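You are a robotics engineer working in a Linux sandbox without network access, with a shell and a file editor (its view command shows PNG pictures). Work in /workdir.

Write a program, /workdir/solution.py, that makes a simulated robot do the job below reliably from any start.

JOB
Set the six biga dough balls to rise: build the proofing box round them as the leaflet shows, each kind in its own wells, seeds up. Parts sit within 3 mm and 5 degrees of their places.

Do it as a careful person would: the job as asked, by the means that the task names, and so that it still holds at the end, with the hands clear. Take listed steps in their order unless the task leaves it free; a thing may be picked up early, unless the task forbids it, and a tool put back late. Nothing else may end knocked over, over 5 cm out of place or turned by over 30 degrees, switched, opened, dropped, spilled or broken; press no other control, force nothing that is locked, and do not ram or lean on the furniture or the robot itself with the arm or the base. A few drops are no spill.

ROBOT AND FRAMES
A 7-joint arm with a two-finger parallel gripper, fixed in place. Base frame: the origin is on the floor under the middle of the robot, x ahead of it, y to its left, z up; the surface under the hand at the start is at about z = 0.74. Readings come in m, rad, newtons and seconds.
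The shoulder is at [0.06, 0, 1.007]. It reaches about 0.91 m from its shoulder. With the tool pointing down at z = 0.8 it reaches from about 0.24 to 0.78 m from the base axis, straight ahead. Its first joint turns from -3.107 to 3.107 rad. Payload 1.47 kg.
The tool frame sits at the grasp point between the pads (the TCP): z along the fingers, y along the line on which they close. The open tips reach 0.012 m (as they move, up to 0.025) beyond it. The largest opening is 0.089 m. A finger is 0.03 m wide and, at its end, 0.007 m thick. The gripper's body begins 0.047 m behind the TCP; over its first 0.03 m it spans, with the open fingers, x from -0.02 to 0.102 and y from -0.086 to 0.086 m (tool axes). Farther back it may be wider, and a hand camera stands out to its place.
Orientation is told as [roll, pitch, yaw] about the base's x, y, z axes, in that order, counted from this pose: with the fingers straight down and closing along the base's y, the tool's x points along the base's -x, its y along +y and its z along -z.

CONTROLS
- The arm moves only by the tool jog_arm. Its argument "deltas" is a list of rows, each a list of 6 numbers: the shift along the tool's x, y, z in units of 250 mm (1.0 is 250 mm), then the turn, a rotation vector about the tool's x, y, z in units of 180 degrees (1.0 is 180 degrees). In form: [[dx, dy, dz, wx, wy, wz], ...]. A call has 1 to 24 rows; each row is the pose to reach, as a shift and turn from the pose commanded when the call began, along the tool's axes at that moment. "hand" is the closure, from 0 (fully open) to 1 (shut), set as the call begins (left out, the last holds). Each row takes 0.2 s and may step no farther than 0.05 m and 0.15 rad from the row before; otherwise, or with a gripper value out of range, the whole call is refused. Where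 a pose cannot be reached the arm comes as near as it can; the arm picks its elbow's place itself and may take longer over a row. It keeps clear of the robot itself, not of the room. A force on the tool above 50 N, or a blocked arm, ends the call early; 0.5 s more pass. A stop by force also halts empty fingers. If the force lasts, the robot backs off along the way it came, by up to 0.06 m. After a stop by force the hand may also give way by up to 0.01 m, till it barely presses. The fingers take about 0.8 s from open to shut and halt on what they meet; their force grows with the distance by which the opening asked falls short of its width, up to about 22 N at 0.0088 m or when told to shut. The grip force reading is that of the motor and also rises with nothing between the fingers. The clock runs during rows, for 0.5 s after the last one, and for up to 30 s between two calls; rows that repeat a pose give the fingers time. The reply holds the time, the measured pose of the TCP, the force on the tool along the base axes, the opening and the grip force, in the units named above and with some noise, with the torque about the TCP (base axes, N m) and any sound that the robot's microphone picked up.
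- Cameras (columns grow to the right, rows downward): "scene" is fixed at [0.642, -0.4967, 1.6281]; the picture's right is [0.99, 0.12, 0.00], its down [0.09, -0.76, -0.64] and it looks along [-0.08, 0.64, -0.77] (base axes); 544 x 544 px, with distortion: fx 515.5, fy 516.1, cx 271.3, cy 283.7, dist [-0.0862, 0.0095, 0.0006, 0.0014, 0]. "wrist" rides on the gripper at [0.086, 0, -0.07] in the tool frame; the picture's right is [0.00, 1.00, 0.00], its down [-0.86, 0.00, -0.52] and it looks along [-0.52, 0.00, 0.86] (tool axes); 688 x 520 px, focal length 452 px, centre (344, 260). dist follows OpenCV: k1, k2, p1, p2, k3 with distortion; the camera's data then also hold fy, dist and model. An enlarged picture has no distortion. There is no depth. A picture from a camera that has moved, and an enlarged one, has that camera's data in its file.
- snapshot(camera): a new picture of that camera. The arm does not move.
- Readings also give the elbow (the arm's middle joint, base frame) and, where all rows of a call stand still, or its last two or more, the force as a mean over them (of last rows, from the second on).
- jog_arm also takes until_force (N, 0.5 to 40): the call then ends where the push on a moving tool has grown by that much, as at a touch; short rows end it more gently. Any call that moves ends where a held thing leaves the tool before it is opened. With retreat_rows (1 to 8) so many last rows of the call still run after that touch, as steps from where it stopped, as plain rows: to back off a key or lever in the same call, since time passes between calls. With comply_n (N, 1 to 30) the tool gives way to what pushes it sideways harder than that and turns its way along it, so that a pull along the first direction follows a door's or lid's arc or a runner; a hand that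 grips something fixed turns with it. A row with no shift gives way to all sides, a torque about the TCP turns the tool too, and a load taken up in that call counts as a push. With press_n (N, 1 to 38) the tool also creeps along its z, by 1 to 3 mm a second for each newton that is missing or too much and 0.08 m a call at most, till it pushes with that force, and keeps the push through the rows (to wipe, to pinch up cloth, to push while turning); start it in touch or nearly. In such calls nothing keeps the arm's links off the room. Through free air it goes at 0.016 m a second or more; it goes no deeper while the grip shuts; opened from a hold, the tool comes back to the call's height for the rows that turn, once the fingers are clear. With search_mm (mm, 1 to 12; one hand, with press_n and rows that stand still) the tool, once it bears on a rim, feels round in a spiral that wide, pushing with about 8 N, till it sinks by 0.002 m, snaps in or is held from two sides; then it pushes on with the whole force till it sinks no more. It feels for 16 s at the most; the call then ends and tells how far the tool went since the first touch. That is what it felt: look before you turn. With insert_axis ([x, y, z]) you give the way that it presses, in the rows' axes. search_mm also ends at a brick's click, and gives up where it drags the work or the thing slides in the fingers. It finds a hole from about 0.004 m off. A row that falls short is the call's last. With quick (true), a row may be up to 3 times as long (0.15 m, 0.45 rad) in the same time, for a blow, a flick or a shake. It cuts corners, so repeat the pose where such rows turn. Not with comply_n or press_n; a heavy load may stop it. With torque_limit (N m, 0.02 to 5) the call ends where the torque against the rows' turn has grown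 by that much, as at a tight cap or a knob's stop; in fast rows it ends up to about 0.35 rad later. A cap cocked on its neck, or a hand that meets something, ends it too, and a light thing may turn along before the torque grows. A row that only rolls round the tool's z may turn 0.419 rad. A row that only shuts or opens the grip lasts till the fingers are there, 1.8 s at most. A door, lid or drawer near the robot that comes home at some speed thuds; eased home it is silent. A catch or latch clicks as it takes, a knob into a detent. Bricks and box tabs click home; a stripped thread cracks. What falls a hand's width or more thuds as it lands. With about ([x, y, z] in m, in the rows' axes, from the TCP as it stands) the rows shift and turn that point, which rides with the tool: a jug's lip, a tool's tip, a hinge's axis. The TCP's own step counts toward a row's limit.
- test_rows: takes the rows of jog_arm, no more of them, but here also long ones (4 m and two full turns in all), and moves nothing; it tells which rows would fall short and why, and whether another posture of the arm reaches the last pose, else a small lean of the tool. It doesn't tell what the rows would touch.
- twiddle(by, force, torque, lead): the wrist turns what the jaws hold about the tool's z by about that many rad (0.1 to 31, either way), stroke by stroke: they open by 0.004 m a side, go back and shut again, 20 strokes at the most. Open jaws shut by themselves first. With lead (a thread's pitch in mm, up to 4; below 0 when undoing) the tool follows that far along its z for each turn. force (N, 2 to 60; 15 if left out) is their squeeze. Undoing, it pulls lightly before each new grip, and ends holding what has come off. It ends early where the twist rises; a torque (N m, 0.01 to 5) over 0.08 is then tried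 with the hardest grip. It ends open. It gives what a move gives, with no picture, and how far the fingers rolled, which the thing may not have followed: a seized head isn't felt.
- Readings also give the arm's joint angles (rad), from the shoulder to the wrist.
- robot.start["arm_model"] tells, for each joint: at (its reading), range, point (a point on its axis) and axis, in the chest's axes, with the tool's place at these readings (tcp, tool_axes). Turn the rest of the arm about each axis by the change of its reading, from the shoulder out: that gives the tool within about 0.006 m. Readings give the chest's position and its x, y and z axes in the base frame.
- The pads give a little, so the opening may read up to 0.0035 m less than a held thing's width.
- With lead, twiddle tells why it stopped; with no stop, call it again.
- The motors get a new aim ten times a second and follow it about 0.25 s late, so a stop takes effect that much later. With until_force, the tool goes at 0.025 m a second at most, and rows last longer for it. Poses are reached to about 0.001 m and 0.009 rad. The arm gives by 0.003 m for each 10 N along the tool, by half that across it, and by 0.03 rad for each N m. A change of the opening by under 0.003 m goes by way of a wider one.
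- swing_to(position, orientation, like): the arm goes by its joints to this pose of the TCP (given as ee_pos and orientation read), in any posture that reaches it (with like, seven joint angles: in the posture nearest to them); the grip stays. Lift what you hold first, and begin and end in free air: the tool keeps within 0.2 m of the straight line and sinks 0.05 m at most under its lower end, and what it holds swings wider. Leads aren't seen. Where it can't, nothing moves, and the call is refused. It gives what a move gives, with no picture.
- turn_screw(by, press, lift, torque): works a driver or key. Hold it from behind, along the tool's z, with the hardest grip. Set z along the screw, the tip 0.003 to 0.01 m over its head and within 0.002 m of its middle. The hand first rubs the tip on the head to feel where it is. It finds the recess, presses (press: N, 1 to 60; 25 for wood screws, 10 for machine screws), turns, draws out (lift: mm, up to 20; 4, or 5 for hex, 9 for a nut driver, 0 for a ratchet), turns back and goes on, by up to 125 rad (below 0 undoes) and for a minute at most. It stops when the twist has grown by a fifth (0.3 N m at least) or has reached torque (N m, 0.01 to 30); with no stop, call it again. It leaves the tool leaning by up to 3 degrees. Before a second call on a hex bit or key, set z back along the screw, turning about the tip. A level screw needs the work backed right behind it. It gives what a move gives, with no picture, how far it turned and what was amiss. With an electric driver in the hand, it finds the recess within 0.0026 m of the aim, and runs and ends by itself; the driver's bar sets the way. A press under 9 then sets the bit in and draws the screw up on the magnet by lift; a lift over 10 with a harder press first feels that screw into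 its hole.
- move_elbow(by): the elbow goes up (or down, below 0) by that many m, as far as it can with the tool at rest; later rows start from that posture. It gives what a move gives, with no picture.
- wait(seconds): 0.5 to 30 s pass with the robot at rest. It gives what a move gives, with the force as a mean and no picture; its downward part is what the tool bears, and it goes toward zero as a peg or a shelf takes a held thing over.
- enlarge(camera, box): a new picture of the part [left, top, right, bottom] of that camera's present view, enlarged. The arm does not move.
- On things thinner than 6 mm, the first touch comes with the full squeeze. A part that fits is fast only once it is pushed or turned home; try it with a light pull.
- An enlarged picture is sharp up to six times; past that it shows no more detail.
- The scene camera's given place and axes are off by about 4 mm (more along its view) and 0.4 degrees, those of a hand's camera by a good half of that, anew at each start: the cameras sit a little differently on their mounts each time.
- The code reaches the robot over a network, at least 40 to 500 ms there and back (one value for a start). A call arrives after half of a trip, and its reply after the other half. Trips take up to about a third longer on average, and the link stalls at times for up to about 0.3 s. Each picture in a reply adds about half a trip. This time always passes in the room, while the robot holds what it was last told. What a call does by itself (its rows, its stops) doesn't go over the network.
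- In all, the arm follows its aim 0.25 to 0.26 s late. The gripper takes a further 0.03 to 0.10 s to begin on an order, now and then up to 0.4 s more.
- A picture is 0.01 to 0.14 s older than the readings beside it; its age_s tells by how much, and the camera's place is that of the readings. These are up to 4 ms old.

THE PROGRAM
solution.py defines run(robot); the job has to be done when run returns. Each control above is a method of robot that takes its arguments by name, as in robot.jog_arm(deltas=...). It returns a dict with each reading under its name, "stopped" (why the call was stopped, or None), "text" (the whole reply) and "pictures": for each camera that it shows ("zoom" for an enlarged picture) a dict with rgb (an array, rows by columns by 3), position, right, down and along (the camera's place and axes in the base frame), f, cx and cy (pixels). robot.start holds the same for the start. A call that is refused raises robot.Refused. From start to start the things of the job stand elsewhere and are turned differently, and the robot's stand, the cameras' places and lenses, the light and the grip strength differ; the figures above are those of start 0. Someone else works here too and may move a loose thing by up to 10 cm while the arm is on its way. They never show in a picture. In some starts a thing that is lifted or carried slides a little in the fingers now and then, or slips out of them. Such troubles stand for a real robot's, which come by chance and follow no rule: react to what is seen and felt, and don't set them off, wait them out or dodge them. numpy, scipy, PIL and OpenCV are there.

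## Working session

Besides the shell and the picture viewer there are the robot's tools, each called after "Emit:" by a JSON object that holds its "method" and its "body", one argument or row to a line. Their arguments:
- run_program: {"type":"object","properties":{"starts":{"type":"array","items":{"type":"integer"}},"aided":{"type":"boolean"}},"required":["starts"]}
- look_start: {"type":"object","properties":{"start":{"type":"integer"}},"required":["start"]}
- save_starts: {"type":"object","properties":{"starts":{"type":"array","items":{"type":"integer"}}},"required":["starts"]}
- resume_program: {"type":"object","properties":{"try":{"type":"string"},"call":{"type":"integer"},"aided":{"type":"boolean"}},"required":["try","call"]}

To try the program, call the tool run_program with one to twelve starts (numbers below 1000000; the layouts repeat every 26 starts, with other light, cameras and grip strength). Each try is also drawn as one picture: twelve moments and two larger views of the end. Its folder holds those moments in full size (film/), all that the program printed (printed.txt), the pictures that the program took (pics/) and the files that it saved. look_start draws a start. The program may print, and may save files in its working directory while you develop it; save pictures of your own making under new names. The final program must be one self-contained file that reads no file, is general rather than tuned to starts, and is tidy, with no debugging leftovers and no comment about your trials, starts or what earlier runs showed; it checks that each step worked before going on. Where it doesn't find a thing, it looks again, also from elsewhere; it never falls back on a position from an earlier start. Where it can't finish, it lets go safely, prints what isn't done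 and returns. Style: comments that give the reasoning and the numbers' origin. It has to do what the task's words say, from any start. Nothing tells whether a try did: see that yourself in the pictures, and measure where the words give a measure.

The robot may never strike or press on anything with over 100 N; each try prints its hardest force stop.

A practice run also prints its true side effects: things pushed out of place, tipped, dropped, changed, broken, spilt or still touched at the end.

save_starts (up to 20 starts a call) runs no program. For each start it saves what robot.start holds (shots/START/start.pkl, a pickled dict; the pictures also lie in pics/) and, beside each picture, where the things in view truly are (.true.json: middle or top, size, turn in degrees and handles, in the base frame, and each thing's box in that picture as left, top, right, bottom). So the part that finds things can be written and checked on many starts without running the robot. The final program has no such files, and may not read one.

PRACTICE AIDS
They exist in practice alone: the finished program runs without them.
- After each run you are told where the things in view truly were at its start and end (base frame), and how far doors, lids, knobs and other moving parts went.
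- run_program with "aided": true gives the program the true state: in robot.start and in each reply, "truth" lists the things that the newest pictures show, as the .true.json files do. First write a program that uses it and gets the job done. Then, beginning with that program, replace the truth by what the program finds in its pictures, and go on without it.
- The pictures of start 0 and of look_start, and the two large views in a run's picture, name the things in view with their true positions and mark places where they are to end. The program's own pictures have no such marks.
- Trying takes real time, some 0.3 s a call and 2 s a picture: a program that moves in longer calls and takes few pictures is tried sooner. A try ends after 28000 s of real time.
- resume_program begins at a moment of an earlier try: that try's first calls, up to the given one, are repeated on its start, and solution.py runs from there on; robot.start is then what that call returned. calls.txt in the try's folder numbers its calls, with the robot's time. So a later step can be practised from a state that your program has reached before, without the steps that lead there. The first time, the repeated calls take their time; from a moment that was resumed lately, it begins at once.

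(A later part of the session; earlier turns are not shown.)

Emit:
{"method": "run_program", "body": {
  "starts": [26,27,28,29,30,31,32,33,34],
  "aided": true
}}

```text
start 26: the program ran to its end; ended at 37 s after 30 calls; force stops 0; side effects: none; picture: runs/016_start26/film.png
truly, at the start (base frame, m): proofing box base middle [0.426, 0.299, 0.799], turned -45.0 degrees; terracotta warming tile middle [0.277, 0.217, 0.748], turned 157.0 degrees; roll pan middle [0.682, 0.154, 0.752], turned -42.0 degrees; wooden rail middle [0.472, 0.438, 0.75], turned 139.0 degrees; wooden rail middle [0.58, 0.394, 0.75], turned -44.0 degrees; floured dough ball middle [0.426, 0.054, 0.77], turned -169.0 degrees; floured dough ball middle [0.636, -0.137, 0.758], turned 97.0 degrees; poppy seed dough ball middle [0.824, 0.194, 0.758], turned 147.0 degrees; poppy seed dough ball middle [0.535, 0.11, 0.77], turned -45.0 degrees; flax seed dough ball middle [0.561, -0.038, 0.77], turned -15.0 degrees; flax seed dough ball middle [0.725, 0.286, 0.758], turned 23.0 degrees; short side pane middle [0.245, 0.573, 0.797], turned -50.0 degrees; short side pane middle [0.276, 0.599, 0.797], turned -50.0 degrees; long side pane middle [0.307, 0.624, 0.797], turned -50.0 degrees; long side pane middle [0.338, 0.65, 0.797], turned -50.0 degrees; proofing box lid middle [0.164, 0.449, 0.759], turned -44.0 degrees
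truly, at the end (base frame, m): proofing box base middle [0.426, 0.299, 0.799], turned -45.0 degrees; terracotta warming tile middle [0.277, 0.217, 0.748], turned 157.0 degrees; roll pan middle [0.682, 0.154, 0.752], turned -42.0 degrees; wooden rail middle [0.58, 0.394, 0.75], turned -44.0 degrees; floured dough ball middle [0.426, 0.054, 0.77], turned -169.0 degrees; floured dough ball middle [0.636, -0.137, 0.758], turned 97.0 degrees; poppy seed dough ball middle [0.824, 0.194, 0.758], turned 147.0 degrees; poppy seed dough ball middle [0.535, 0.11, 0.77], turned -45.0 degrees; flax seed dough ball middle [0.561, -0.038, 0.77], turned -15.0 degrees; flax seed dough ball middle [0.725, 0.286, 0.758], turned 23.0 degrees; proofing box lid middle [0.164, 0.449, 0.759], turned -44.0 degrees; dial thermometer middle [0.905, 0.125, 0.753], turned -95.0 degrees; floured board middle [0.563, 0.025, 0.746], turned -45.0 degrees; thermometer block middle [0.787, 0.045, 0.772], turned -45.0 degrees; leaflet middle [0.72, 0.504, 0.873], turned -45.0 degrees

start 27: the program ran to its end; ended at 43 s after 30 calls; force stops 0; side effects: none; picture: runs/016_start27/film.png
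truly, at the start (base frame, m): proofing box base middle [0.474, -0.043, 0.799], turned -91.0 degrees; terracotta warming tile middle [0.324, 0.026, 0.748], turned -92.0 degrees; roll pan middle [0.645, -0.338, 0.752], turned -174.0 degrees; wooden rail middle [0.598, -0.04, 0.75], turned -90.0 degrees; wooden rail middle [0.647, -0.065, 0.75], turned -102.0 degrees; floured dough ball middle [0.298, -0.199, 0.764], turned -179.0 degrees; floured dough ball middle [0.469, -0.519, 0.758], turned 63.0 degrees; poppy seed dough ball middle [0.35, -0.381, 0.77], turned 108.0 degrees; poppy seed dough ball middle [0.369, -0.522, 0.758], turned 32.0 degrees; flax seed dough ball middle [0.433, -0.378, 0.77], turned -47.0 degrees; flax seed dough ball middle [0.291, -0.49, 0.758], turned -76.0 degrees; short side pane middle [0.529, 0.248, 0.797], turned -97.0 degrees; short side pane middle [0.569, 0.244, 0.797], turned -97.0 degrees; long side pane middle [0.608, 0.239, 0.797], turned -97.0 degrees; long side pane middle [0.648, 0.234, 0.797], turned -97.0 degrees; proofing box lid middle [0.39, 0.344, 0.759], turned 91.0 degrees
truly, at the end (base frame, m): proofing box base middle [0.474, -0.043, 0.799], turned -91.0 degrees; terracotta warming tile middle [0.324, 0.026, 0.748], turned -92.0 degrees; roll pan middle [0.645, -0.338, 0.752], turned -174.0 degrees; wooden rail middle [0.598, -0.04, 0.75], turned -90.0 degrees; wooden rail middle [0.647, -0.065, 0.75], turned -102.0 degrees; floured dough ball middle [0.298, -0.199, 0.764], turned -179.0 degrees; floured dough ball middle [0.469, -0.519, 0.758], turned 63.0 degrees; poppy seed dough ball middle [0.35, -0.381, 0.77], turned 108.0 degrees; poppy seed dough ball middle [0.369, -0.522, 0.758], turned 32.0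 degrees; flax seed dough ball middle [0.433, -0.378, 0.77], turned -47.0 degrees; flax seed dough ball middle [0.291, -0.49, 0.758], turned -76.0 degrees; long side pane middle [0.608, 0.239, 0.797], turned -97.0 degrees; long side pane middle [0.648, 0.234, 0.797], turned -97.0 degrees; proofing box lid middle [0.39, 0.344, 0.759], turned 91.0 degrees; dial thermometer middle [0.616, -0.504, 0.753], turned -11.0 degrees; floured board middle [0.395, -0.316, 0.746], turned -78.0 degrees

start 28: the program ran to its end; ended at 46 s after 30 calls; force stops 0; side effects: none; picture: runs/016_start28/film.png
truly, at the start (base frame, m): proofing box base middle [0.463, 0.11, 0.799], turned -90.0 degrees; terracotta warming tile middle [0.315, 0.09, 0.748], turned -97.0 degrees; roll pan middle [0.566, -0.147, 0.752], turned -80.0 degrees; wooden rail middle [0.591, 0.198, 0.75], turned 92.0 degrees; wooden rail middle [0.652, 0.161, 0.75], turned -79.0 degrees; floured dough ball middle [0.419, -0.136, 0.77], turned -12.0 degrees; floured dough ball middle [0.608, -0.389, 0.758], turned -81.0 degrees; poppy seed dough ball middle [0.302, -0.189, 0.77], turned 85.0 degrees; poppy seed dough ball middle [0.409, -0.068, 0.77], turned -93.0 degrees; flax seed dough ball middle [0.451, -0.329, 0.758], turned -130.0 degrees; flax seed dough ball middle [0.423, -0.228, 0.77], turned -155.0 degrees; short side pane middle [0.513, 0.417, 0.797], turned -88.0 degrees; short side pane middle [0.553, 0.418, 0.797], turned -88.0 degrees; long side pane middle [0.593, 0.42, 0.797], turned -88.0 degrees; long side pane middle [0.633, 0.421, 0.797], turned -88.0 degrees; proofing box lid middle [0.377, 0.403, 0.759], turned -89.0 degrees
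truly, at the end (base frame, m): proofing box base middle [0.463, 0.11, 0.799], turned -90.0 degrees; terracotta warming tile middle [0.315, 0.09, 0.748], turned -97.0 degrees; roll pan middle [0.566, -0.147, 0.752], turned -80.0 degrees; wooden rail middle [0.652, 0.161, 0.75], turned -79.0 degrees; floured dough ball middle [0.419, -0.136, 0.77], turned -12.0 degrees; floured dough ball middle [0.608, -0.389, 0.758], turned -81.0 degrees; poppy seed dough ball middle [0.302, -0.189, 0.77], turned 85.0 degrees; poppy seed dough ball middle [0.409, -0.068, 0.77], turned -93.0 degrees; flax seed dough ball middle [0.451, -0.329, 0.758], turned -130.0 degrees; flax seed dough ball middle [0.423, -0.228, 0.77], turned -155.0 degrees; short side pane middle [0.513, 0.417, 0.797], turned -88.0 degrees; proofing box lid middle [0.377, 0.403, 0.759], turned -89.0 degrees; dial thermometer middle [0.359, -0.356, 0.753], turned -74.0 degrees; floured board middle [0.366, -0.18, 0.746], turned -90.0 degrees; thermometer block middle [0.538, -0.325, 0.772], turned -90.0 degrees

start 29: the program ran to its end; ended at 42 s after 30 calls; force stops 0; side effects: none; picture: runs/016_start29/film.png
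truly, at the start (base frame, m): proofing box base middle [0.461, 0.029, 0.799], turned -90.0 degrees; terracotta warming tile middle [0.296, 0.01, 0.748], turned -88.0 degrees; roll pan middle [0.547, -0.226, 0.752], turned 86.0 degrees; wooden rail middle [0.6, 0.018, 0.75], turned 96.0 degrees; wooden rail middle [0.68, 0.088, 0.75], turned -80.0 degrees; floured dough ball middle [0.314, -0.108, 0.758], turned 89.0 degrees; floured dough ball middle [0.617, -0.457, 0.758], turned -153.0 degrees; poppy seed dough ball middle [0.269, -0.276, 0.763], turned -83.0 degrees; poppy seed dough ball middle [0.373, -0.445, 0.758], turned -90.0 degrees; flax seed dough ball middle [0.274, -0.398, 0.764], turned 131.0 degrees; flax seed dough ball middle [0.384, -0.369, 0.77], turned 14.0 degrees; short side pane middle [0.54, 0.294, 0.797], turned -64.0 degrees; short side pane middle [0.576, 0.311, 0.797], turned -64.0 degrees; long side pane middle [0.611, 0.329, 0.797], turned -64.0 degrees; long side pane middle [0.647, 0.347, 0.797], turned -64.0 degrees; proofing box lid middle [0.376, 0.355, 0.759], turned -93.0 degrees
truly, at the end (base frame, m): proofing box base middle [0.461, 0.029, 0.799], turned -90.0 degrees; terracotta warming tile middle [0.296, 0.01, 0.748], turned -88.0 degrees; roll pan middle [0.547, -0.226, 0.752], turned 86.0 degrees; wooden rail middle [0.6, 0.018, 0.75], turned 96.0 degrees; wooden rail middle [0.68, 0.088, 0.75], turned -80.0 degrees; floured dough ball middle [0.314, -0.108, 0.758], turned 89.0 degrees; floured dough ball middle [0.617, -0.457, 0.758], turned -153.0 degrees; poppy seed dough ball middle [0.269, -0.276, 0.763], turned -83.0 degrees; poppy seed dough ball middle [0.373, -0.445, 0.758], turned -90.0 degrees; flax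 seed dough ball middle [0.274, -0.398, 0.764], turned 131.0 degrees; flax seed dough ball middle [0.384, -0.369, 0.77], turned 14.0 degrees; short side pane middle [0.54, 0.294, 0.797], turned -64.0 degrees; short side pane middle [0.576, 0.311, 0.797], turned -64.0 degrees; long side pane middle [0.611, 0.329, 0.797], turned -64.0 degrees; long side pane middle [0.647, 0.347, 0.797], turned -64.0 degrees; proofing box lid middle [0.376, 0.355, 0.759], turned -93.0 degrees

start 30: the program ran to its end; ended at 37 s after 30 calls; force stops 0; side effects: none; picture: runs/016_start30/film.png
truly, at the start (base frame, m): proofing box base middle [0.468, 0.332, 0.799], turned -50.0 degrees; terracotta warming tile middle [0.282, 0.287, 0.748], turned 128.0 degrees; roll pan middle [0.708, 0.204, 0.752], turned -41.0 degrees; wooden rail middle [0.593, 0.409, 0.75], turned -46.0 degrees; wooden rail middle [0.588, 0.483, 0.75], turned -48.0 degrees; floured dough ball middle [0.355, 0.182, 0.758], turned 119.0 degrees; floured dough ball middle [0.428, 0.141, 0.758], turned -161.0 degrees; poppy seed dough ball middle [0.749, -0.081, 0.758], turned 175.0 degrees; poppy seed dough ball middle [0.661, 0.056, 0.77], turned -48.0 degrees; flax seed dough ball middle [0.562, 0.042, 0.77], turned 163.0 degrees; flax seed dough ball middle [0.753, 0.34, 0.758], turned 28.0 degrees; short side pane middle [0.269, 0.635, 0.797], turned -62.0 degrees; short side pane middle [0.305, 0.654, 0.797], turned -62.0 degrees; long side pane middle [0.34, 0.672, 0.797], turned -62.0 degrees; long side pane middle [0.375, 0.691, 0.797], turned -62.0 degrees; proofing box lid middle [0.176, 0.505, 0.759], turned -40.0 degrees
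truly, at the end (base frame, m): proofing box base middle [0.468, 0.332, 0.799], turned -50.0 degrees; terracotta warming tile middle [0.282, 0.287, 0.748], turned 128.0 degrees; roll pan middle [0.708, 0.204, 0.752], turned -41.0 degrees; wooden rail middle [0.593, 0.409, 0.75], turned -46.0 degrees; wooden rail middle [0.588, 0.483, 0.75], turned -48.0 degrees; floured dough ball middle [0.355, 0.182, 0.758], turned 119.0 degrees; floured dough ball middle [0.428, 0.141, 0.758], turned -161.0 degrees; poppy seed dough ball middle [0.749, -0.081, 0.758], turned 175.0 degrees; poppy seed dough ball middle [0.661, 0.056, 0.77], turned -48.0 degrees; flax seed dough ball middle [0.562, 0.042, 0.77], turned 163.0 degrees; flax seed dough ball middle [0.753, 0.34, 0.758], turned 28.0 degrees; short side pane middle [0.305, 0.654, 0.797], turned -62.0 degrees; long side pane middle [0.34, 0.672, 0.797], turned -62.0 degrees; long side pane middle [0.375, 0.691, 0.797], turned -62.0 degrees; proofing box lid middle [0.176, 0.505, 0.759], turned -40.0 degrees; dial thermometer middle [0.84, -0.004, 0.753], turned 64.0 degrees

start 31: the program ran to its end; ended at 37 s after 28 calls; force stops 0; side effects: none; picture: runs/016_start31/film.png
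truly, at the start (base frame, m): proofing box base middle [0.435, 0.26, 0.799], turned -40.0 degrees; terracotta warming tile middle [0.383, 0.087, 0.748], turned 135.0 degrees; roll pan middle [0.73, 0.164, 0.752], turned -49.0 degrees; wooden rail middle [0.523, 0.378, 0.75], turned 125.0 degrees; wooden rail middle [0.573, 0.409, 0.75], turned -45.0 degrees; floured dough ball middle [0.749, -0.149, 0.758], turned -40.0 degrees; floured dough ball middle [0.732, -0.062, 0.77], turned -70.0 degrees; poppy seed dough ball middle [0.585, -0.068, 0.77], turned -42.0 degrees; poppy seed dough ball middle [0.511, -0.011, 0.77], turned 3.0 degrees; flax seed dough ball middle [0.658, -0.197, 0.758], turned -18.0 degrees; flax seed dough ball middle [0.638, -0.009, 0.77], turned -42.0 degrees; short side pane middle [0.308, 0.497, 0.797], turned -41.0 degrees; short side pane middle [0.334, 0.527, 0.797], turned -41.0 degrees; long side pane middle [0.36, 0.557, 0.797], turned -41.0 degrees; long side pane middle [0.387, 0.588, 0.797], turned -41.0 degrees; proofing box lid middle [0.186, 0.41, 0.759], turned -43.0 degrees
truly, at the end (base frame, m): proofing box base middle [0.435, 0.26, 0.799], turned -40.0 degrees; terracotta warming tile middle [0.383, 0.087, 0.748], turned 135.0 degrees; roll pan middle [0.73, 0.164, 0.752], turned -49.0 degrees; wooden rail middle [0.523, 0.378, 0.75], turned 125.0 degrees; floured dough ball middle [0.749, -0.149, 0.758], turned -40.0 degrees; floured dough ball middle [0.732, -0.062, 0.77], turned -70.0 degrees; poppy seed dough ball middle [0.585, -0.068, 0.77], turned -42.0 degrees; poppy seed dough ball middle [0.511, -0.011, 0.77], turned 3.0 degrees; flax seed dough ball middle [0.658, -0.197, 0.758], turned -18.0 degrees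; flax seed dough ball middle [0.638, -0.009, 0.77], turned -42.0 degrees; long side pane middle [0.36, 0.557, 0.797], turned -41.0 degrees; proofing box lid middle [0.186, 0.41, 0.759], turned -43.0 degrees; dial thermometer middle [0.858, -0.022, 0.776], turned -32.0 degrees; floured board middle [0.611, -0.038, 0.746], turned -42.0 degrees; thermometer block middle [0.864, 0.051, 0.772], turned -46.0 degrees

start 32: the program ran to its end; ended at 37 s after 28 calls; force stops 0; side effects: none; picture: runs/016_start32/film.png
truly, at the start (base frame, m): proofing box base middle [0.495, 0.262, 0.799], turned -53.0 degrees; terracotta warming tile middle [0.45, 0.074, 0.748], turned -51.0 degrees; roll pan middle [0.722, 0.123, 0.752], turned -41.0 degrees; wooden rail middle [0.655, 0.364, 0.75], turned -44.0 degrees; wooden rail middle [0.594, 0.371, 0.75], turned -45.0 degrees; floured dough ball middle [0.513, -0.019, 0.77], turned 56.0 degrees; floured dough ball middle [0.793, -0.094, 0.758], turned -47.0 degrees; poppy seed dough ball middle [0.63, -0.112, 0.77], turned 26.0 degrees; poppy seed dough ball middle [0.576, 0.064, 0.77], turned -128.0 degrees; flax seed dough ball middle [0.728, -0.188, 0.758], turned 0.0 degrees; flax seed dough ball middle [0.662, -0.017, 0.77], turned -45.0 degrees; short side pane middle [0.352, 0.495, 0.797], turned -29.0 degrees; short side pane middle [0.371, 0.53, 0.797], turned -29.0 degrees; long side pane middle [0.39, 0.565, 0.797], turned -29.0 degrees; long side pane middle [0.41, 0.6, 0.797], turned -29.0 degrees; proofing box lid middle [0.201, 0.394, 0.759], turned -49.0 degrees
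truly, at the end (base frame, m): proofing box base middle [0.495, 0.262, 0.799], turned -53.0 degrees; terracotta warming tile middle [0.45, 0.074, 0.748], turned -51.0 degrees; roll pan middle [0.722, 0.123, 0.752], turned -41.0 degrees; wooden rail middle [0.594, 0.371, 0.75], turned -45.0 degrees; floured dough ball middle [0.513, -0.019, 0.77], turned 56.0 degrees; floured dough ball middle [0.793, -0.094, 0.758], turned -47.0 degrees; poppy seed dough ball middle [0.63, -0.112, 0.77], turned 26.0 degrees; poppy seed dough ball middle [0.576, 0.064, 0.77], turned -128.0 degrees; flax seed dough ball middle [0.728, -0.188, 0.758], turned 0.0 degrees; flax seed dough ball middle [0.662, -0.017, 0.77], turned -45.0 degrees; short side pane middle [0.371, 0.53, 0.797], turned -29.0 degrees; long side pane middle [0.39, 0.565, 0.797], turned -29.0 degrees; long side pane middle [0.41, 0.6, 0.797], turned -29.0 degrees; proofing box lid middle [0.201, 0.394, 0.759], turned -49.0 degrees; dial thermometer middle [0.93, 0.058, 0.753], turned -25.0 degrees; floured board middle [0.634, -0.045, 0.746], turned -45.0 degrees

start 33: the program ran to its end; ended at 39 s after 30 calls; force stops 0; side effects: none; picture: runs/016_start33/film.png
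truly, at the start (base frame, m): proofing box base middle [0.463, -0.09, 0.799], turned -90.0 degrees; terracotta warming tile middle [0.306, -0.109, 0.748], turned -116.0 degrees; roll pan middle [0.539, -0.367, 0.752], turned -93.0 degrees; wooden rail middle [0.606, -0.035, 0.75], turned -93.0 degrees; wooden rail middle [0.655, -0.115, 0.75], turned -84.0 degrees; floured dough ball middle [0.4, -0.405, 0.77], turned -96.0 degrees; floured dough ball middle [0.683, -0.354, 0.758], turned -38.0 degrees; poppy seed dough ball middle [0.411, -0.289, 0.77], turned -47.0 degrees; poppy seed dough ball middle [0.377, -0.496, 0.77], turned 82.0 degrees; flax seed dough ball middle [0.625, -0.532, 0.758], turned -61.0 degrees; flax seed dough ball middle [0.47, -0.52, 0.758], turned 156.0 degrees; short side pane middle [0.526, 0.2, 0.797], turned -77.0 degrees; short side pane middle [0.565, 0.21, 0.797], turned -77.0 degrees; long side pane middle [0.604, 0.219, 0.797], turned -77.0 degrees; long side pane middle [0.643, 0.228, 0.797], turned -77.0 degrees; proofing box lid middle [0.376, 0.201, 0.759], turned -88.0 degrees
truly, at the end (base frame, m): proofing box base middle [0.463, -0.09, 0.799], turned -90.0 degrees; terracotta warming tile middle [0.306, -0.109, 0.748], turned -116.0 degrees; roll pan middle [0.539, -0.367, 0.752], turned -93.0 degrees; wooden rail middle [0.655, -0.115, 0.75], turned -84.0 degrees; floured dough ball middle [0.4, -0.405, 0.77], turned -96.0 degrees; floured dough ball middle [0.683, -0.354, 0.758], turned -38.0 degrees; poppy seed dough ball middle [0.411, -0.289, 0.77], turned -47.0 degrees; poppy seed dough ball middle [0.377, -0.496, 0.77], turned 82.0 degrees; flax seed dough ball middle [0.625, -0.532, 0.758], turned -61.0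 degrees; flax seed dough ball middle [0.47, -0.52, 0.758], turned 156.0 degrees; short side pane middle [0.526, 0.2, 0.797], turned -77.0 degrees; short side pane middle [0.565, 0.21, 0.797], turned -77.0 degrees; long side pane middle [0.604, 0.219, 0.797], turned -77.0 degrees; long side pane middle [0.643, 0.228, 0.797], turned -77.0 degrees; proofing box lid middle [0.376, 0.201, 0.759], turned -88.0 degrees; dial thermometer middle [0.411, -0.607, 0.753], turned 65.0 degrees

start 34: the program ran to its end; ended at 52 s after 28 calls; force stops 0; side effects: none; picture: runs/016_start34/film.png
truly, at the start (base frame, m): proofing box base middle [0.462, 0.264, 0.799], turned -45.0 degrees; terracotta warming tile middle [0.34, 0.181, 0.748], turned -53.0 degrees; roll pan middle [0.723, 0.177, 0.752], turned -43.0 degrees; wooden rail middle [0.546, 0.367, 0.75], turned -42.0 degrees; wooden rail middle [0.58, 0.437, 0.75], turned -59.0 degrees; floured dough ball middle [0.453, 0.079, 0.758], turned -45.0 degrees; floured dough ball middle [0.529, 0.054, 0.77], turned -124.0 degrees; poppy seed dough ball middle [0.583, -0.124, 0.763], turned 62.0 degrees; poppy seed dough ball middle [0.678, -0.176, 0.758], turned 47.0 degrees; flax seed dough ball middle [0.766, -0.125, 0.758], turned 89.0 degrees; flax seed dough ball middle [0.474, -0.022, 0.763], turned 144.0 degrees; short side pane middle [0.348, 0.586, 0.797], turned -44.0 degrees; long side pane middle [0.376, 0.615, 0.797], turned -44.0 degrees; long side pane middle [0.404, 0.643, 0.797], turned -44.0 degrees; proofing box lid middle [0.165, 0.453, 0.759], turned -47.0 degrees; dial thermometer middle [0.863, 0.054, 0.753], turned -178.0 degrees
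truly, at the end (base frame, m): proofing box base middle [0.462, 0.264, 0.799], turned -45.0 degrees; terracotta warming tile middle [0.34, 0.181, 0.748], turned -53.0 degrees; roll pan middle [0.723, 0.177, 0.752], turned -43.0 degrees; wooden rail middle [0.546, 0.367, 0.75], turned -42.0 degrees; wooden rail middle [0.58, 0.437, 0.75], turned -59.0 degrees; floured dough ball middle [0.453, 0.079, 0.758], turned -45.0 degrees; floured dough ball middle [0.529, 0.054, 0.77], turned -124.0 degrees; poppy seed dough ball middle [0.583, -0.124, 0.763], turned 62.0 degrees; poppy seed dough ball middle [0.678, -0.176, 0.758], turned 47.0 degrees; flax seed dough ball middle [0.766, -0.125, 0.758], turned 89.0 degrees; flax seed dough ball middle [0.474, -0.022, 0.763], turned 144.0 degrees; short side pane middle [0.321, 0.557, 0.797], turned -44.0 degrees; proofing box lid middle [0.165, 0.453, 0.759], turned -47.0 degrees; dial thermometer middle [0.863, 0.054, 0.753], turned -178.0 degrees; floured board middle [0.605, -0.013, 0.746], turned -42.0 degrees; thermometer block middle [0.822, 0.009, 0.772], turned -45.0 degrees
```

Emit:
{"method": "run_program", "body": {
  "starts": [35,36,37,38,39,40,41,42,43],
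  "aided": true
}}

```text
start 35: the program ran to its end; ended at 40 s after 30 calls; force stops 0; side effects: none; picture: runs/017_start35/film.png
truly, at the start (base frame, m): proofing box base middle [0.388, 0.35, 0.799], turned -46.0 degrees; terracotta warming tile middle [0.272, 0.256, 0.748], turned -50.0 degrees; roll pan middle [0.64, 0.2, 0.752], turned -45.0 degrees; wooden rail middle [0.496, 0.413, 0.75], turned -46.0 degrees; wooden rail middle [0.491, 0.51, 0.75], turned 138.0 degrees; floured dough ball middle [0.549, -0.042, 0.77], turned 149.0 degrees; floured dough ball middle [0.746, -0.043, 0.758], turned 109.0 degrees; poppy seed dough ball middle [0.494, 0.041, 0.77], turned -43.0 degrees; poppy seed dough ball middle [0.387, 0.139, 0.758], turned 125.0 degrees; flax seed dough ball middle [0.637, -0.013, 0.763], turned 67.0 degrees; flax seed dough ball middle [0.592, 0.071, 0.77], turned -94.0 degrees; short side pane middle [0.242, 0.622, 0.797], turned -54.0 degrees; short side pane middle [0.274, 0.646, 0.797], turned -54.0 degrees; long side pane middle [0.306, 0.67, 0.797], turned -54.0 degrees; long side pane middle [0.338, 0.694, 0.797], turned -54.0 degrees; proofing box lid middle [0.115, 0.529, 0.759], turned 137.0 degrees
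truly, at the end (base frame, m): proofing box base middle [0.388, 0.35, 0.799], turned -46.0 degrees; terracotta warming tile middle [0.272, 0.256, 0.748], turned -50.0 degrees; roll pan middle [0.64, 0.2, 0.752], turned -45.0 degrees; wooden rail middle [0.496, 0.413, 0.75], turned -46.0 degrees; wooden rail middle [0.491, 0.51, 0.75], turned 138.0 degrees; floured dough ball middle [0.549, -0.042, 0.77], turned 149.0 degrees; floured dough ball middle [0.746, -0.043, 0.758], turned 109.0 degrees; poppy seed dough ball middle [0.494, 0.041, 0.77], turned -43.0 degrees; poppy seed dough ball middle [0.387, 0.139, 0.758], turned 125.0 degrees; flax seed dough ball middle [0.637, -0.013, 0.763], turned 67.0 degrees; flax seed dough ball middle [0.592, 0.071, 0.77], turned -94.0 degrees; short side pane middle [0.242, 0.622, 0.797], turned -54.0 degrees; short side pane middle [0.274, 0.646, 0.797], turned -54.0 degrees; long side pane middle [0.306, 0.67, 0.797], turned -54.0 degrees; long side pane middle [0.338, 0.694, 0.797], turned -54.0 degrees; proofing box lid middle [0.115, 0.529, 0.759], turned 137.0 degrees

start 36: the program ran to its end; ended at 39 s after 30 calls; force stops 0; side effects: none; picture: runs/017_start36/film.png
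truly, at the start (base frame, m): proofing box base middle [0.468, 0.044, 0.799], turned -85.0 degrees; terracotta warming tile middle [0.305, 0.053, 0.748], turned -102.0 degrees; roll pan middle [0.548, -0.265, 0.752], turned -90.0 degrees; wooden rail middle [0.599, 0.015, 0.75], turned -87.0 degrees; wooden rail middle [0.663, -0.01, 0.75], turned 96.0 degrees; floured dough ball middle [0.4, -0.398, 0.758], turned 68.0 degrees; floured dough ball middle [0.671, -0.304, 0.758], turned -145.0 degrees; poppy seed dough ball middle [0.406, -0.285, 0.77], turned -23.0 degrees; poppy seed dough ball middle [0.447, -0.508, 0.758], turned -144.0 degrees; flax seed dough ball middle [0.321, -0.315, 0.77], turned 42.0 degrees; flax seed dough ball middle [0.326, -0.153, 0.77], turned -145.0 degrees; short side pane middle [0.542, 0.297, 0.797], turned -93.0 degrees; short side pane middle [0.581, 0.295, 0.797], turned -93.0 degrees; long side pane middle [0.621, 0.293, 0.797], turned -93.0 degrees; long side pane middle [0.661, 0.291, 0.797], turned -93.0 degrees; proofing box lid middle [0.402, 0.39, 0.759], turned 89.0 degrees
truly, at the end (base frame, m): proofing box base middle [0.468, 0.044, 0.799], turned -85.0 degrees; terracotta warming tile middle [0.305, 0.053, 0.748], turned -102.0 degrees; roll pan middle [0.548, -0.265, 0.752], turned -90.0 degrees; wooden rail middle [0.599, 0.015, 0.75], turned -87.0 degrees; wooden rail middle [0.663, -0.01, 0.75], turned 96.0 degrees; floured dough ball middle [0.4, -0.398, 0.758], turned 68.0 degrees; floured dough ball middle [0.671, -0.304, 0.758], turned -145.0 degrees; poppy seed dough ball middle [0.406, -0.285, 0.77], turned -23.0 degrees; poppy seed dough ball middle [0.447, -0.508, 0.758], turned -144.0 degrees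; flax seed dough ball middle [0.321, -0.315, 0.77], turned 42.0 degrees; flax seed dough ball middle [0.326, -0.153, 0.77], turned -145.0 degrees; short side pane middle [0.542, 0.297, 0.797], turned -93.0 degrees; short side pane middle [0.581, 0.295, 0.797], turned -93.0 degrees; long side pane middle [0.621, 0.293, 0.797], turned -93.0 degrees; long side pane middle [0.661, 0.291, 0.797], turned -93.0 degrees; proofing box lid middle [0.402, 0.39, 0.759], turned 89.0 degrees

start 37: the program ran to its end; ended at 43 s after 32 calls; force stops 0; side effects: none; picture: runs/017_start37/film.png
truly, at the start (base frame, m): proofing box base middle [0.386, 0.365, 0.799], turned -44.0 degrees; terracotta warming tile middle [0.278, 0.231, 0.748], turned -29.0 degrees; roll pan middle [0.651, 0.238, 0.752], turned -67.0 degrees; wooden rail middle [0.499, 0.423, 0.75], turned -46.0 degrees; wooden rail middle [0.483, 0.527, 0.75], turned -36.0 degrees; floured dough ball middle [0.334, 0.126, 0.758], turned 12.0 degrees; floured dough ball middle [0.612, 0.028, 0.77], turned -50.0 degrees; poppy seed dough ball middle [0.495, 0.127, 0.77], turned -122.0 degrees; poppy seed dough ball middle [0.566, -0.095, 0.76], turned 167.0 degrees; flax seed dough ball middle [0.706, -0.009, 0.758], turned 6.0 degrees; flax seed dough ball middle [0.561, 0.089, 0.77], turned -50.0 degrees; short side pane middle [0.238, 0.608, 0.797], turned -29.0 degrees; long side pane middle [0.277, 0.678, 0.797], turned -29.0 degrees; long side pane middle [0.297, 0.713, 0.797], turned -29.0 degrees; proofing box lid middle [0.111, 0.501, 0.759], turned -50.0 degrees; dial thermometer middle [0.832, 0.124, 0.783], turned 27.0 degrees
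truly, at the end (base frame, m): proofing box base middle [0.386, 0.365, 0.799], turned -44.0 degrees; terracotta warming tile middle [0.278, 0.231, 0.748], turned -29.0 degrees; roll pan middle [0.651, 0.238, 0.752], turned -67.0 degrees; wooden rail middle [0.499, 0.423, 0.75], turned -46.0 degrees; wooden rail middle [0.483, 0.527, 0.75], turned -36.0 degrees; floured dough ball middle [0.334, 0.126, 0.758], turned 12.0 degrees; floured dough ball middle [0.612, 0.028, 0.77], turned -50.0 degrees; poppy seed dough ball middle [0.495, 0.127, 0.77], turned -122.0 degrees; poppy seed dough ball middle [0.566, -0.095, 0.76], turned 167.0 degrees; flax seed dough ball middle [0.706, -0.009, 0.758], turned 6.0 degrees; flax seed dough ball middle [0.561, 0.089, 0.77], turned -50.0 degrees; short side pane middle [0.238, 0.608, 0.797], turned -29.0 degrees; short side pane middle [0.258, 0.643, 0.797], turned -29.0 degrees; proofing box lid middle [0.111, 0.501, 0.759], turned -50.0 degrees; dial thermometer middle [0.832, 0.124, 0.783], turned 27.0 degrees; floured board middle [0.53, 0.063, 0.746], turned -50.0 degrees

start 38: the program ran to its end; ended at 41 s after 28 calls; force stops 0; side effects: none; picture: runs/017_start38/film.png
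truly, at the start (base frame, m): proofing box base middle [0.405, 0.299, 0.799], turned -43.0 degrees; terracotta warming tile middle [0.294, 0.198, 0.748], turned -53.0 degrees; roll pan middle [0.682, 0.153, 0.752], turned -51.0 degrees; wooden rail middle [0.543, 0.355, 0.75], turned -51.0 degrees; wooden rail middle [0.621, 0.392, 0.75], turned -51.0 degrees; floured dough ball middle [0.451, 0.032, 0.77], turned 42.0 degrees; floured dough ball middle [0.692, -0.116, 0.758], turned -160.0 degrees; poppy seed dough ball middle [0.39, 0.072, 0.758], turned 149.0 degrees; poppy seed dough ball middle [0.834, -0.04, 0.758], turned -146.0 degrees; flax seed dough ball middle [0.616, -0.068, 0.77], turned 86.0 degrees; flax seed dough ball middle [0.531, 0.108, 0.77], turned -126.0 degrees; short side pane middle [0.269, 0.579, 0.797], turned -56.0 degrees; short side pane middle [0.302, 0.601, 0.797], turned -56.0 degrees; long side pane middle [0.335, 0.624, 0.797], turned -56.0 degrees; long side pane middle [0.369, 0.646, 0.797], turned -56.0 degrees; proofing box lid middle [0.137, 0.497, 0.759], turned -53.0 degrees
truly, at the end (base frame, m): proofing box base middle [0.405, 0.299, 0.799], turned -43.0 degrees; terracotta warming tile middle [0.294, 0.198, 0.748], turned -53.0 degrees; roll pan middle [0.682, 0.153, 0.752], turned -51.0 degrees; wooden rail middle [0.543, 0.355, 0.75], turned -51.0 degrees; wooden rail middle [0.621, 0.392, 0.75], turned -51.0 degrees; floured dough ball middle [0.451, 0.032, 0.77], turned 42.0 degrees; floured dough ball middle [0.692, -0.116, 0.758], turned -160.0 degrees; poppy seed dough ball middle [0.39, 0.072, 0.758], turned 149.0 degrees; poppy seed dough ball middle [0.834, -0.04, 0.758], turned -146.0 degrees;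 flax seed dough ball middle [0.616, -0.068, 0.77], turned 86.0 degrees; flax seed dough ball middle [0.531, 0.108, 0.77], turned -126.0 degrees; short side pane middle [0.269, 0.579, 0.797], turned -56.0 degrees; short side pane middle [0.302, 0.601, 0.797], turned -56.0 degrees; long side pane middle [0.335, 0.624, 0.797], turned -56.0 degrees; long side pane middle [0.369, 0.646, 0.797], turned -56.0 degrees; proofing box lid middle [0.137, 0.497, 0.759], turned -53.0 degrees

start 39: the program ran to its end; ended at 42 s after 30 calls; force stops 0; side effects: none; picture: runs/017_start39/film.png
truly, at the start (base frame, m): proofing box base middle [0.522, 0.076, 0.799], turned -93.0 degrees; terracotta warming tile middle [0.363, 0.081, 0.748], turned -83.0 degrees; roll pan middle [0.68, -0.21, 0.752], turned -13.0 degrees; wooden rail middle [0.648, 0.039, 0.75], turned -88.0 degrees; wooden rail middle [0.686, 0.004, 0.75], turned 92.0 degrees; floured dough ball middle [0.395, -0.105, 0.77], turned 19.0 degrees; floured dough ball middle [0.321, -0.312, 0.763], turned 132.0 degrees; poppy seed dough ball middle [0.437, -0.312, 0.77], turned -96.0 degrees; poppy seed dough ball middle [0.524, -0.118, 0.763], turned 109.0 degrees; flax seed dough ball middle [0.501, -0.423, 0.758], turned -16.0 degrees; flax seed dough ball middle [0.408, -0.43, 0.758], turned 11.0 degrees; short side pane middle [0.581, 0.319, 0.797], turned -77.0 degrees; short side pane middle [0.619, 0.328, 0.797], turned -77.0 degrees; long side pane middle [0.658, 0.337, 0.797], turned -77.0 degrees; long side pane middle [0.697, 0.346, 0.797], turned -77.0 degrees; proofing box lid middle [0.436, 0.407, 0.759], turned -88.0 degrees
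truly, at the end (base frame, m): proofing box base middle [0.522, 0.076, 0.799], turned -93.0 degrees; terracotta warming tile middle [0.363, 0.081, 0.748], turned -83.0 degrees; roll pan middle [0.68, -0.21, 0.752], turned -13.0 degrees; wooden rail middle [0.648, 0.039, 0.75], turned -88.0 degrees; wooden rail middle [0.686, 0.004, 0.75], turned 92.0 degrees; floured dough ball middle [0.395, -0.105, 0.77], turned 19.0 degrees; floured dough ball middle [0.321, -0.312, 0.763], turned 132.0 degrees; poppy seed dough ball middle [0.437, -0.312, 0.77], turned -96.0 degrees; poppy seed dough ball middle [0.524, -0.118, 0.763], turned 109.0 degrees; flax seed dough ball middle [0.501, -0.423, 0.758], turned -16.0 degrees; flax seed dough ball middle [0.408, -0.43, 0.758], turned 11.0 degrees; long side pane middle [0.658, 0.337, 0.797], turned -77.0 degrees; long side pane middle [0.697, 0.346, 0.797], turned -77.0 degrees; proofing box lid middle [0.436, 0.407, 0.759], turned -88.0 degrees; dial thermometer middle [0.638, -0.399, 0.762], turned -77.0 degrees; floured board middle [0.422, -0.223, 0.746], turned -93.0 degrees

start 40: the program ran to its end; ended at 53 s after 30 calls; force stops 0; side effects: none; picture: runs/017_start40/film.png
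truly, at the start (base frame, m): proofing box base middle [0.461, -0.061, 0.799], turned -92.0 degrees; terracotta warming tile middle [0.308, -0.025, 0.748], turned 82.0 degrees; roll pan middle [0.578, -0.36, 0.752], turned -7.0 degrees; wooden rail middle [0.584, -0.152, 0.75], turned -90.0 degrees; wooden rail middle [0.651, -0.035, 0.75], turned -75.0 degrees; floured dough ball middle [0.308, -0.218, 0.758], turned 153.0 degrees; floured dough ball middle [0.348, -0.456, 0.77], turned -74.0 degrees; poppy seed dough ball middle [0.377, -0.37, 0.77], turned -81.0 degrees; poppy seed dough ball middle [0.406, -0.3, 0.77], turned -90.0 degrees; flax seed dough ball middle [0.368, -0.546, 0.758], turned -2.0 degrees; flax seed dough ball middle [0.49, -0.596, 0.758], turned -75.0 degrees; short side pane middle [0.556, 0.198, 0.797], turned -65.0 degrees; short side pane middle [0.593, 0.215, 0.797], turned -65.0 degrees; long side pane middle [0.629, 0.232, 0.797], turned -65.0 degrees; long side pane middle [0.665, 0.249, 0.797], turned -65.0 degrees; proofing box lid middle [0.36, 0.213, 0.759], turned -90.0 degrees
truly, at the end (base frame, m): proofing box base middle [0.461, -0.061, 0.799], turned -92.0 degrees; terracotta warming tile middle [0.308, -0.025, 0.748], turned 82.0 degrees; roll pan middle [0.578, -0.36, 0.752], turned -7.0 degrees; wooden rail middle [0.584, -0.152, 0.75], turned -90.0 degrees; wooden rail middle [0.651, -0.035, 0.75], turned -75.0 degrees; floured dough ball middle [0.308, -0.218, 0.758], turned 153.0 degrees; floured dough ball middle [0.348, -0.456, 0.77], turned -74.0 degrees; poppy seed dough ball middle [0.377, -0.37, 0.77], turned -81.0 degrees; poppy seed dough ball middle [0.406, -0.3, 0.77], turned -90.0 degrees;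 flax seed dough ball middle [0.368, -0.546, 0.758], turned -2.0 degrees; flax seed dough ball middle [0.49, -0.596, 0.758], turned -75.0 degrees; short side pane middle [0.556, 0.198, 0.797], turned -65.0 degrees; long side pane middle [0.629, 0.232, 0.797], turned -65.0 degrees; long side pane middle [0.665, 0.249, 0.797], turned -65.0 degrees; proofing box lid middle [0.36, 0.213, 0.759], turned -90.0 degrees; dial thermometer middle [0.526, -0.508, 0.783], turned -114.0 degrees

start 41: the program ran to its end; ended at 41 s after 30 calls; force stops 0; side effects: none; picture: runs/017_start41/film.png
truly, at the start (base frame, m): proofing box base middle [0.467, -0.044, 0.799], turned -97.0 degrees; terracotta warming tile middle [0.306, -0.044, 0.748], turned -93.0 degrees; roll pan middle [0.558, -0.305, 0.752], turned -95.0 degrees; wooden rail middle [0.609, -0.067, 0.75], turned -88.0 degrees; wooden rail middle [0.654, -0.063, 0.75], turned -94.0 degrees; floured dough ball middle [0.37, -0.524, 0.758], turned -170.0 degrees; floured dough ball middle [0.398, -0.3, 0.77], turned 132.0 degrees; poppy seed dough ball middle [0.386, -0.395, 0.77], turned 7.0 degrees; poppy seed dough ball middle [0.264, -0.491, 0.763], turned -180.0 degrees; flax seed dough ball middle [0.312, -0.161, 0.758], turned 92.0 degrees; flax seed dough ball middle [0.469, -0.499, 0.758], turned -150.0 degrees; short side pane middle [0.533, 0.201, 0.797], turned -82.0 degrees; short side pane middle [0.572, 0.207, 0.797], turned -82.0 degrees; long side pane middle [0.612, 0.212, 0.797], turned -82.0 degrees; long side pane middle [0.652, 0.217, 0.797], turned -82.0 degrees; proofing box lid middle [0.386, 0.274, 0.759], turned -92.0 degrees
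truly, at the end (base frame, m): proofing box base middle [0.467, -0.044, 0.799], turned -97.0 degrees; terracotta warming tile middle [0.306, -0.044, 0.748], turned -93.0 degrees; roll pan middle [0.558, -0.305, 0.752], turned -95.0 degrees; wooden rail middle [0.609, -0.067, 0.75], turned -88.0 degrees; wooden rail middle [0.654, -0.063, 0.75], turned -94.0 degrees; floured dough ball middle [0.37, -0.524, 0.758], turned -170.0 degrees; floured dough ball middle [0.398, -0.3, 0.77], turned 132.0 degrees; poppy seed dough ball middle [0.386, -0.395, 0.77], turned 7.0 degrees; poppy seed dough ball middle [0.264, -0.491, 0.763], turned -180.0 degrees; flax seed dough ball middle [0.312, -0.161, 0.758], turned 92.0 degrees; flax seed dough ball middle [0.469, -0.499, 0.758], turned -150.0 degrees; short side pane middle [0.572, 0.207, 0.797], turned -82.0 degrees; long side pane middle [0.612, 0.212, 0.797], turned -82.0 degrees; long side pane middle [0.652, 0.217, 0.797], turned -82.0 degrees; proofing box lid middle [0.386, 0.274, 0.759], turned -92.0 degrees; dial thermometer middle [0.757, -0.468, 0.753], turned -107.0 degrees

start 42: the program ran to its end; ended at 41 s after 28 calls; force stops 0; side effects: none; picture: runs/017_start42/film.png
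truly, at the start (base frame, m): proofing box base middle [0.444, 0.294, 0.799], turned -44.0 degrees; terracotta warming tile middle [0.413, 0.115, 0.748], turned 128.0 degrees; roll pan middle [0.687, 0.189, 0.752], turned 43.0 degrees; wooden rail middle [0.587, 0.352, 0.75], turned -30.0 degrees; wooden rail middle [0.5, 0.543, 0.75], turned 131.0 degrees; floured dough ball middle [0.554, 0.065, 0.77], turned -124.0 degrees; floured dough ball middle [0.883, -0.043, 0.758], turned -112.0 degrees; poppy seed dough ball middle [0.767, 0.044, 0.758], turned -137.0 degrees; poppy seed dough ball middle [0.668, -0.158, 0.758], turned 53.0 degrees; flax seed dough ball middle [0.771, -0.107, 0.758], turned -16.0 degrees; flax seed dough ball middle [0.617, 0.016, 0.77], turned -48.0 degrees; short side pane middle [0.279, 0.527, 0.797], turned -45.0 degrees; short side pane middle [0.307, 0.555, 0.797], turned -45.0 degrees; long side pane middle [0.336, 0.583, 0.797], turned -45.0 degrees; long side pane middle [0.364, 0.612, 0.797], turned -45.0 degrees; proofing box lid middle [0.176, 0.446, 0.759], turned -46.0 degrees
truly, at the end (base frame, m): proofing box base middle [0.444, 0.294, 0.799], turned -44.0 degrees; terracotta warming tile middle [0.413, 0.115, 0.748], turned 128.0 degrees; roll pan middle [0.687, 0.189, 0.752], turned 43.0 degrees; wooden rail middle [0.587, 0.352, 0.75], turned -30.0 degrees; wooden rail middle [0.5, 0.543, 0.75], turned 131.0 degrees; floured dough ball middle [0.554, 0.065, 0.77], turned -124.0 degrees; floured dough ball middle [0.883, -0.043, 0.758], turned -112.0 degrees; poppy seed dough ball middle [0.767, 0.044, 0.758], turned -137.0 degrees; poppy seed dough ball middle [0.668, -0.158, 0.758], turned 53.0 degrees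; flax seed dough ball middle [0.771, -0.107, 0.758], turned -16.0 degrees; flax seed dough ball middle [0.617, 0.016, 0.77], turned -48.0 degrees; short side pane middle [0.279, 0.527, 0.797], turned -45.0 degrees; short side pane middle [0.307, 0.555, 0.797], turned -45.0 degrees; long side pane middle [0.336, 0.583, 0.797], turned -45.0 degrees; long side pane middle [0.364, 0.612, 0.797], turned -45.0 degrees; proofing box lid middle [0.176, 0.446, 0.759], turned -46.0 degrees

start 43: the program ran to its end; ended at 46 s after 30 calls; force stops 0; side effects: none; picture: runs/017_start43/film.png
truly, at the start (base frame, m): proofing box base middle [0.398, 0.337, 0.799], turned -47.0 degrees; terracotta warming tile middle [0.269, 0.221, 0.748], turned -44.0 degrees; roll pan middle [0.682, 0.199, 0.752], turned -138.0 degrees; wooden rail middle [0.502, 0.416, 0.75], turned -43.0 degrees; wooden rail middle [0.576, 0.41, 0.75], turned -45.0 degrees; floured dough ball middle [0.352, 0.12, 0.758], turned -97.0 degrees; floured dough ball middle [0.555, 0.084, 0.77], turned -91.0 degrees; poppy seed dough ball middle [0.604, -0.083, 0.758], turned -19.0 degrees; poppy seed dough ball middle [0.64, 0.015, 0.77], turned 143.0 degrees; flax seed dough ball middle [0.833, 0.048, 0.758], turned -122.0 degrees; flax seed dough ball middle [0.467, 0.055, 0.77], turned 145.0 degrees; short side pane middle [0.223, 0.589, 0.797], turned -30.0 degrees; short side pane middle [0.243, 0.623, 0.797], turned -30.0 degrees; long side pane middle [0.263, 0.658, 0.797], turned -30.0 degrees; long side pane middle [0.283, 0.693, 0.797], turned -30.0 degrees; proofing box lid middle [0.136, 0.453, 0.759], turned -46.0 degrees
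truly, at the end (base frame, m): proofing box base middle [0.398, 0.337, 0.799], turned -47.0 degrees; terracotta warming tile middle [0.269, 0.221, 0.748], turned -44.0 degrees; roll pan middle [0.682, 0.199, 0.752], turned -138.0 degrees; wooden rail middle [0.502, 0.416, 0.75], turned -43.0 degrees; wooden rail middle [0.576, 0.41, 0.75], turned -45.0 degrees; floured dough ball middle [0.352, 0.12, 0.758], turned -97.0 degrees; floured dough ball middle [0.555, 0.084, 0.77], turned -91.0 degrees; poppy seed dough ball middle [0.604, -0.083, 0.758], turned -19.0 degrees; poppy seed dough ball middle [0.64, 0.015, 0.77], turned 143.0 degrees; flax seed dough ball middle [0.833, 0.048, 0.758], turned -122.0 degrees; flax seed dough ball middle [0.467, 0.055, 0.77], turned 145.0 degrees; short side pane middle [0.223, 0.589, 0.797], turned -30.0 degrees; short side pane middle [0.243, 0.623, 0.797], turned -30.0 degrees; long side pane middle [0.263, 0.658, 0.797], turned -30.0 degrees; long side pane middle [0.283, 0.693, 0.797], turned -30.0 degrees; proofing box lid middle [0.136, 0.453, 0.759], turned -46.0 degrees
```

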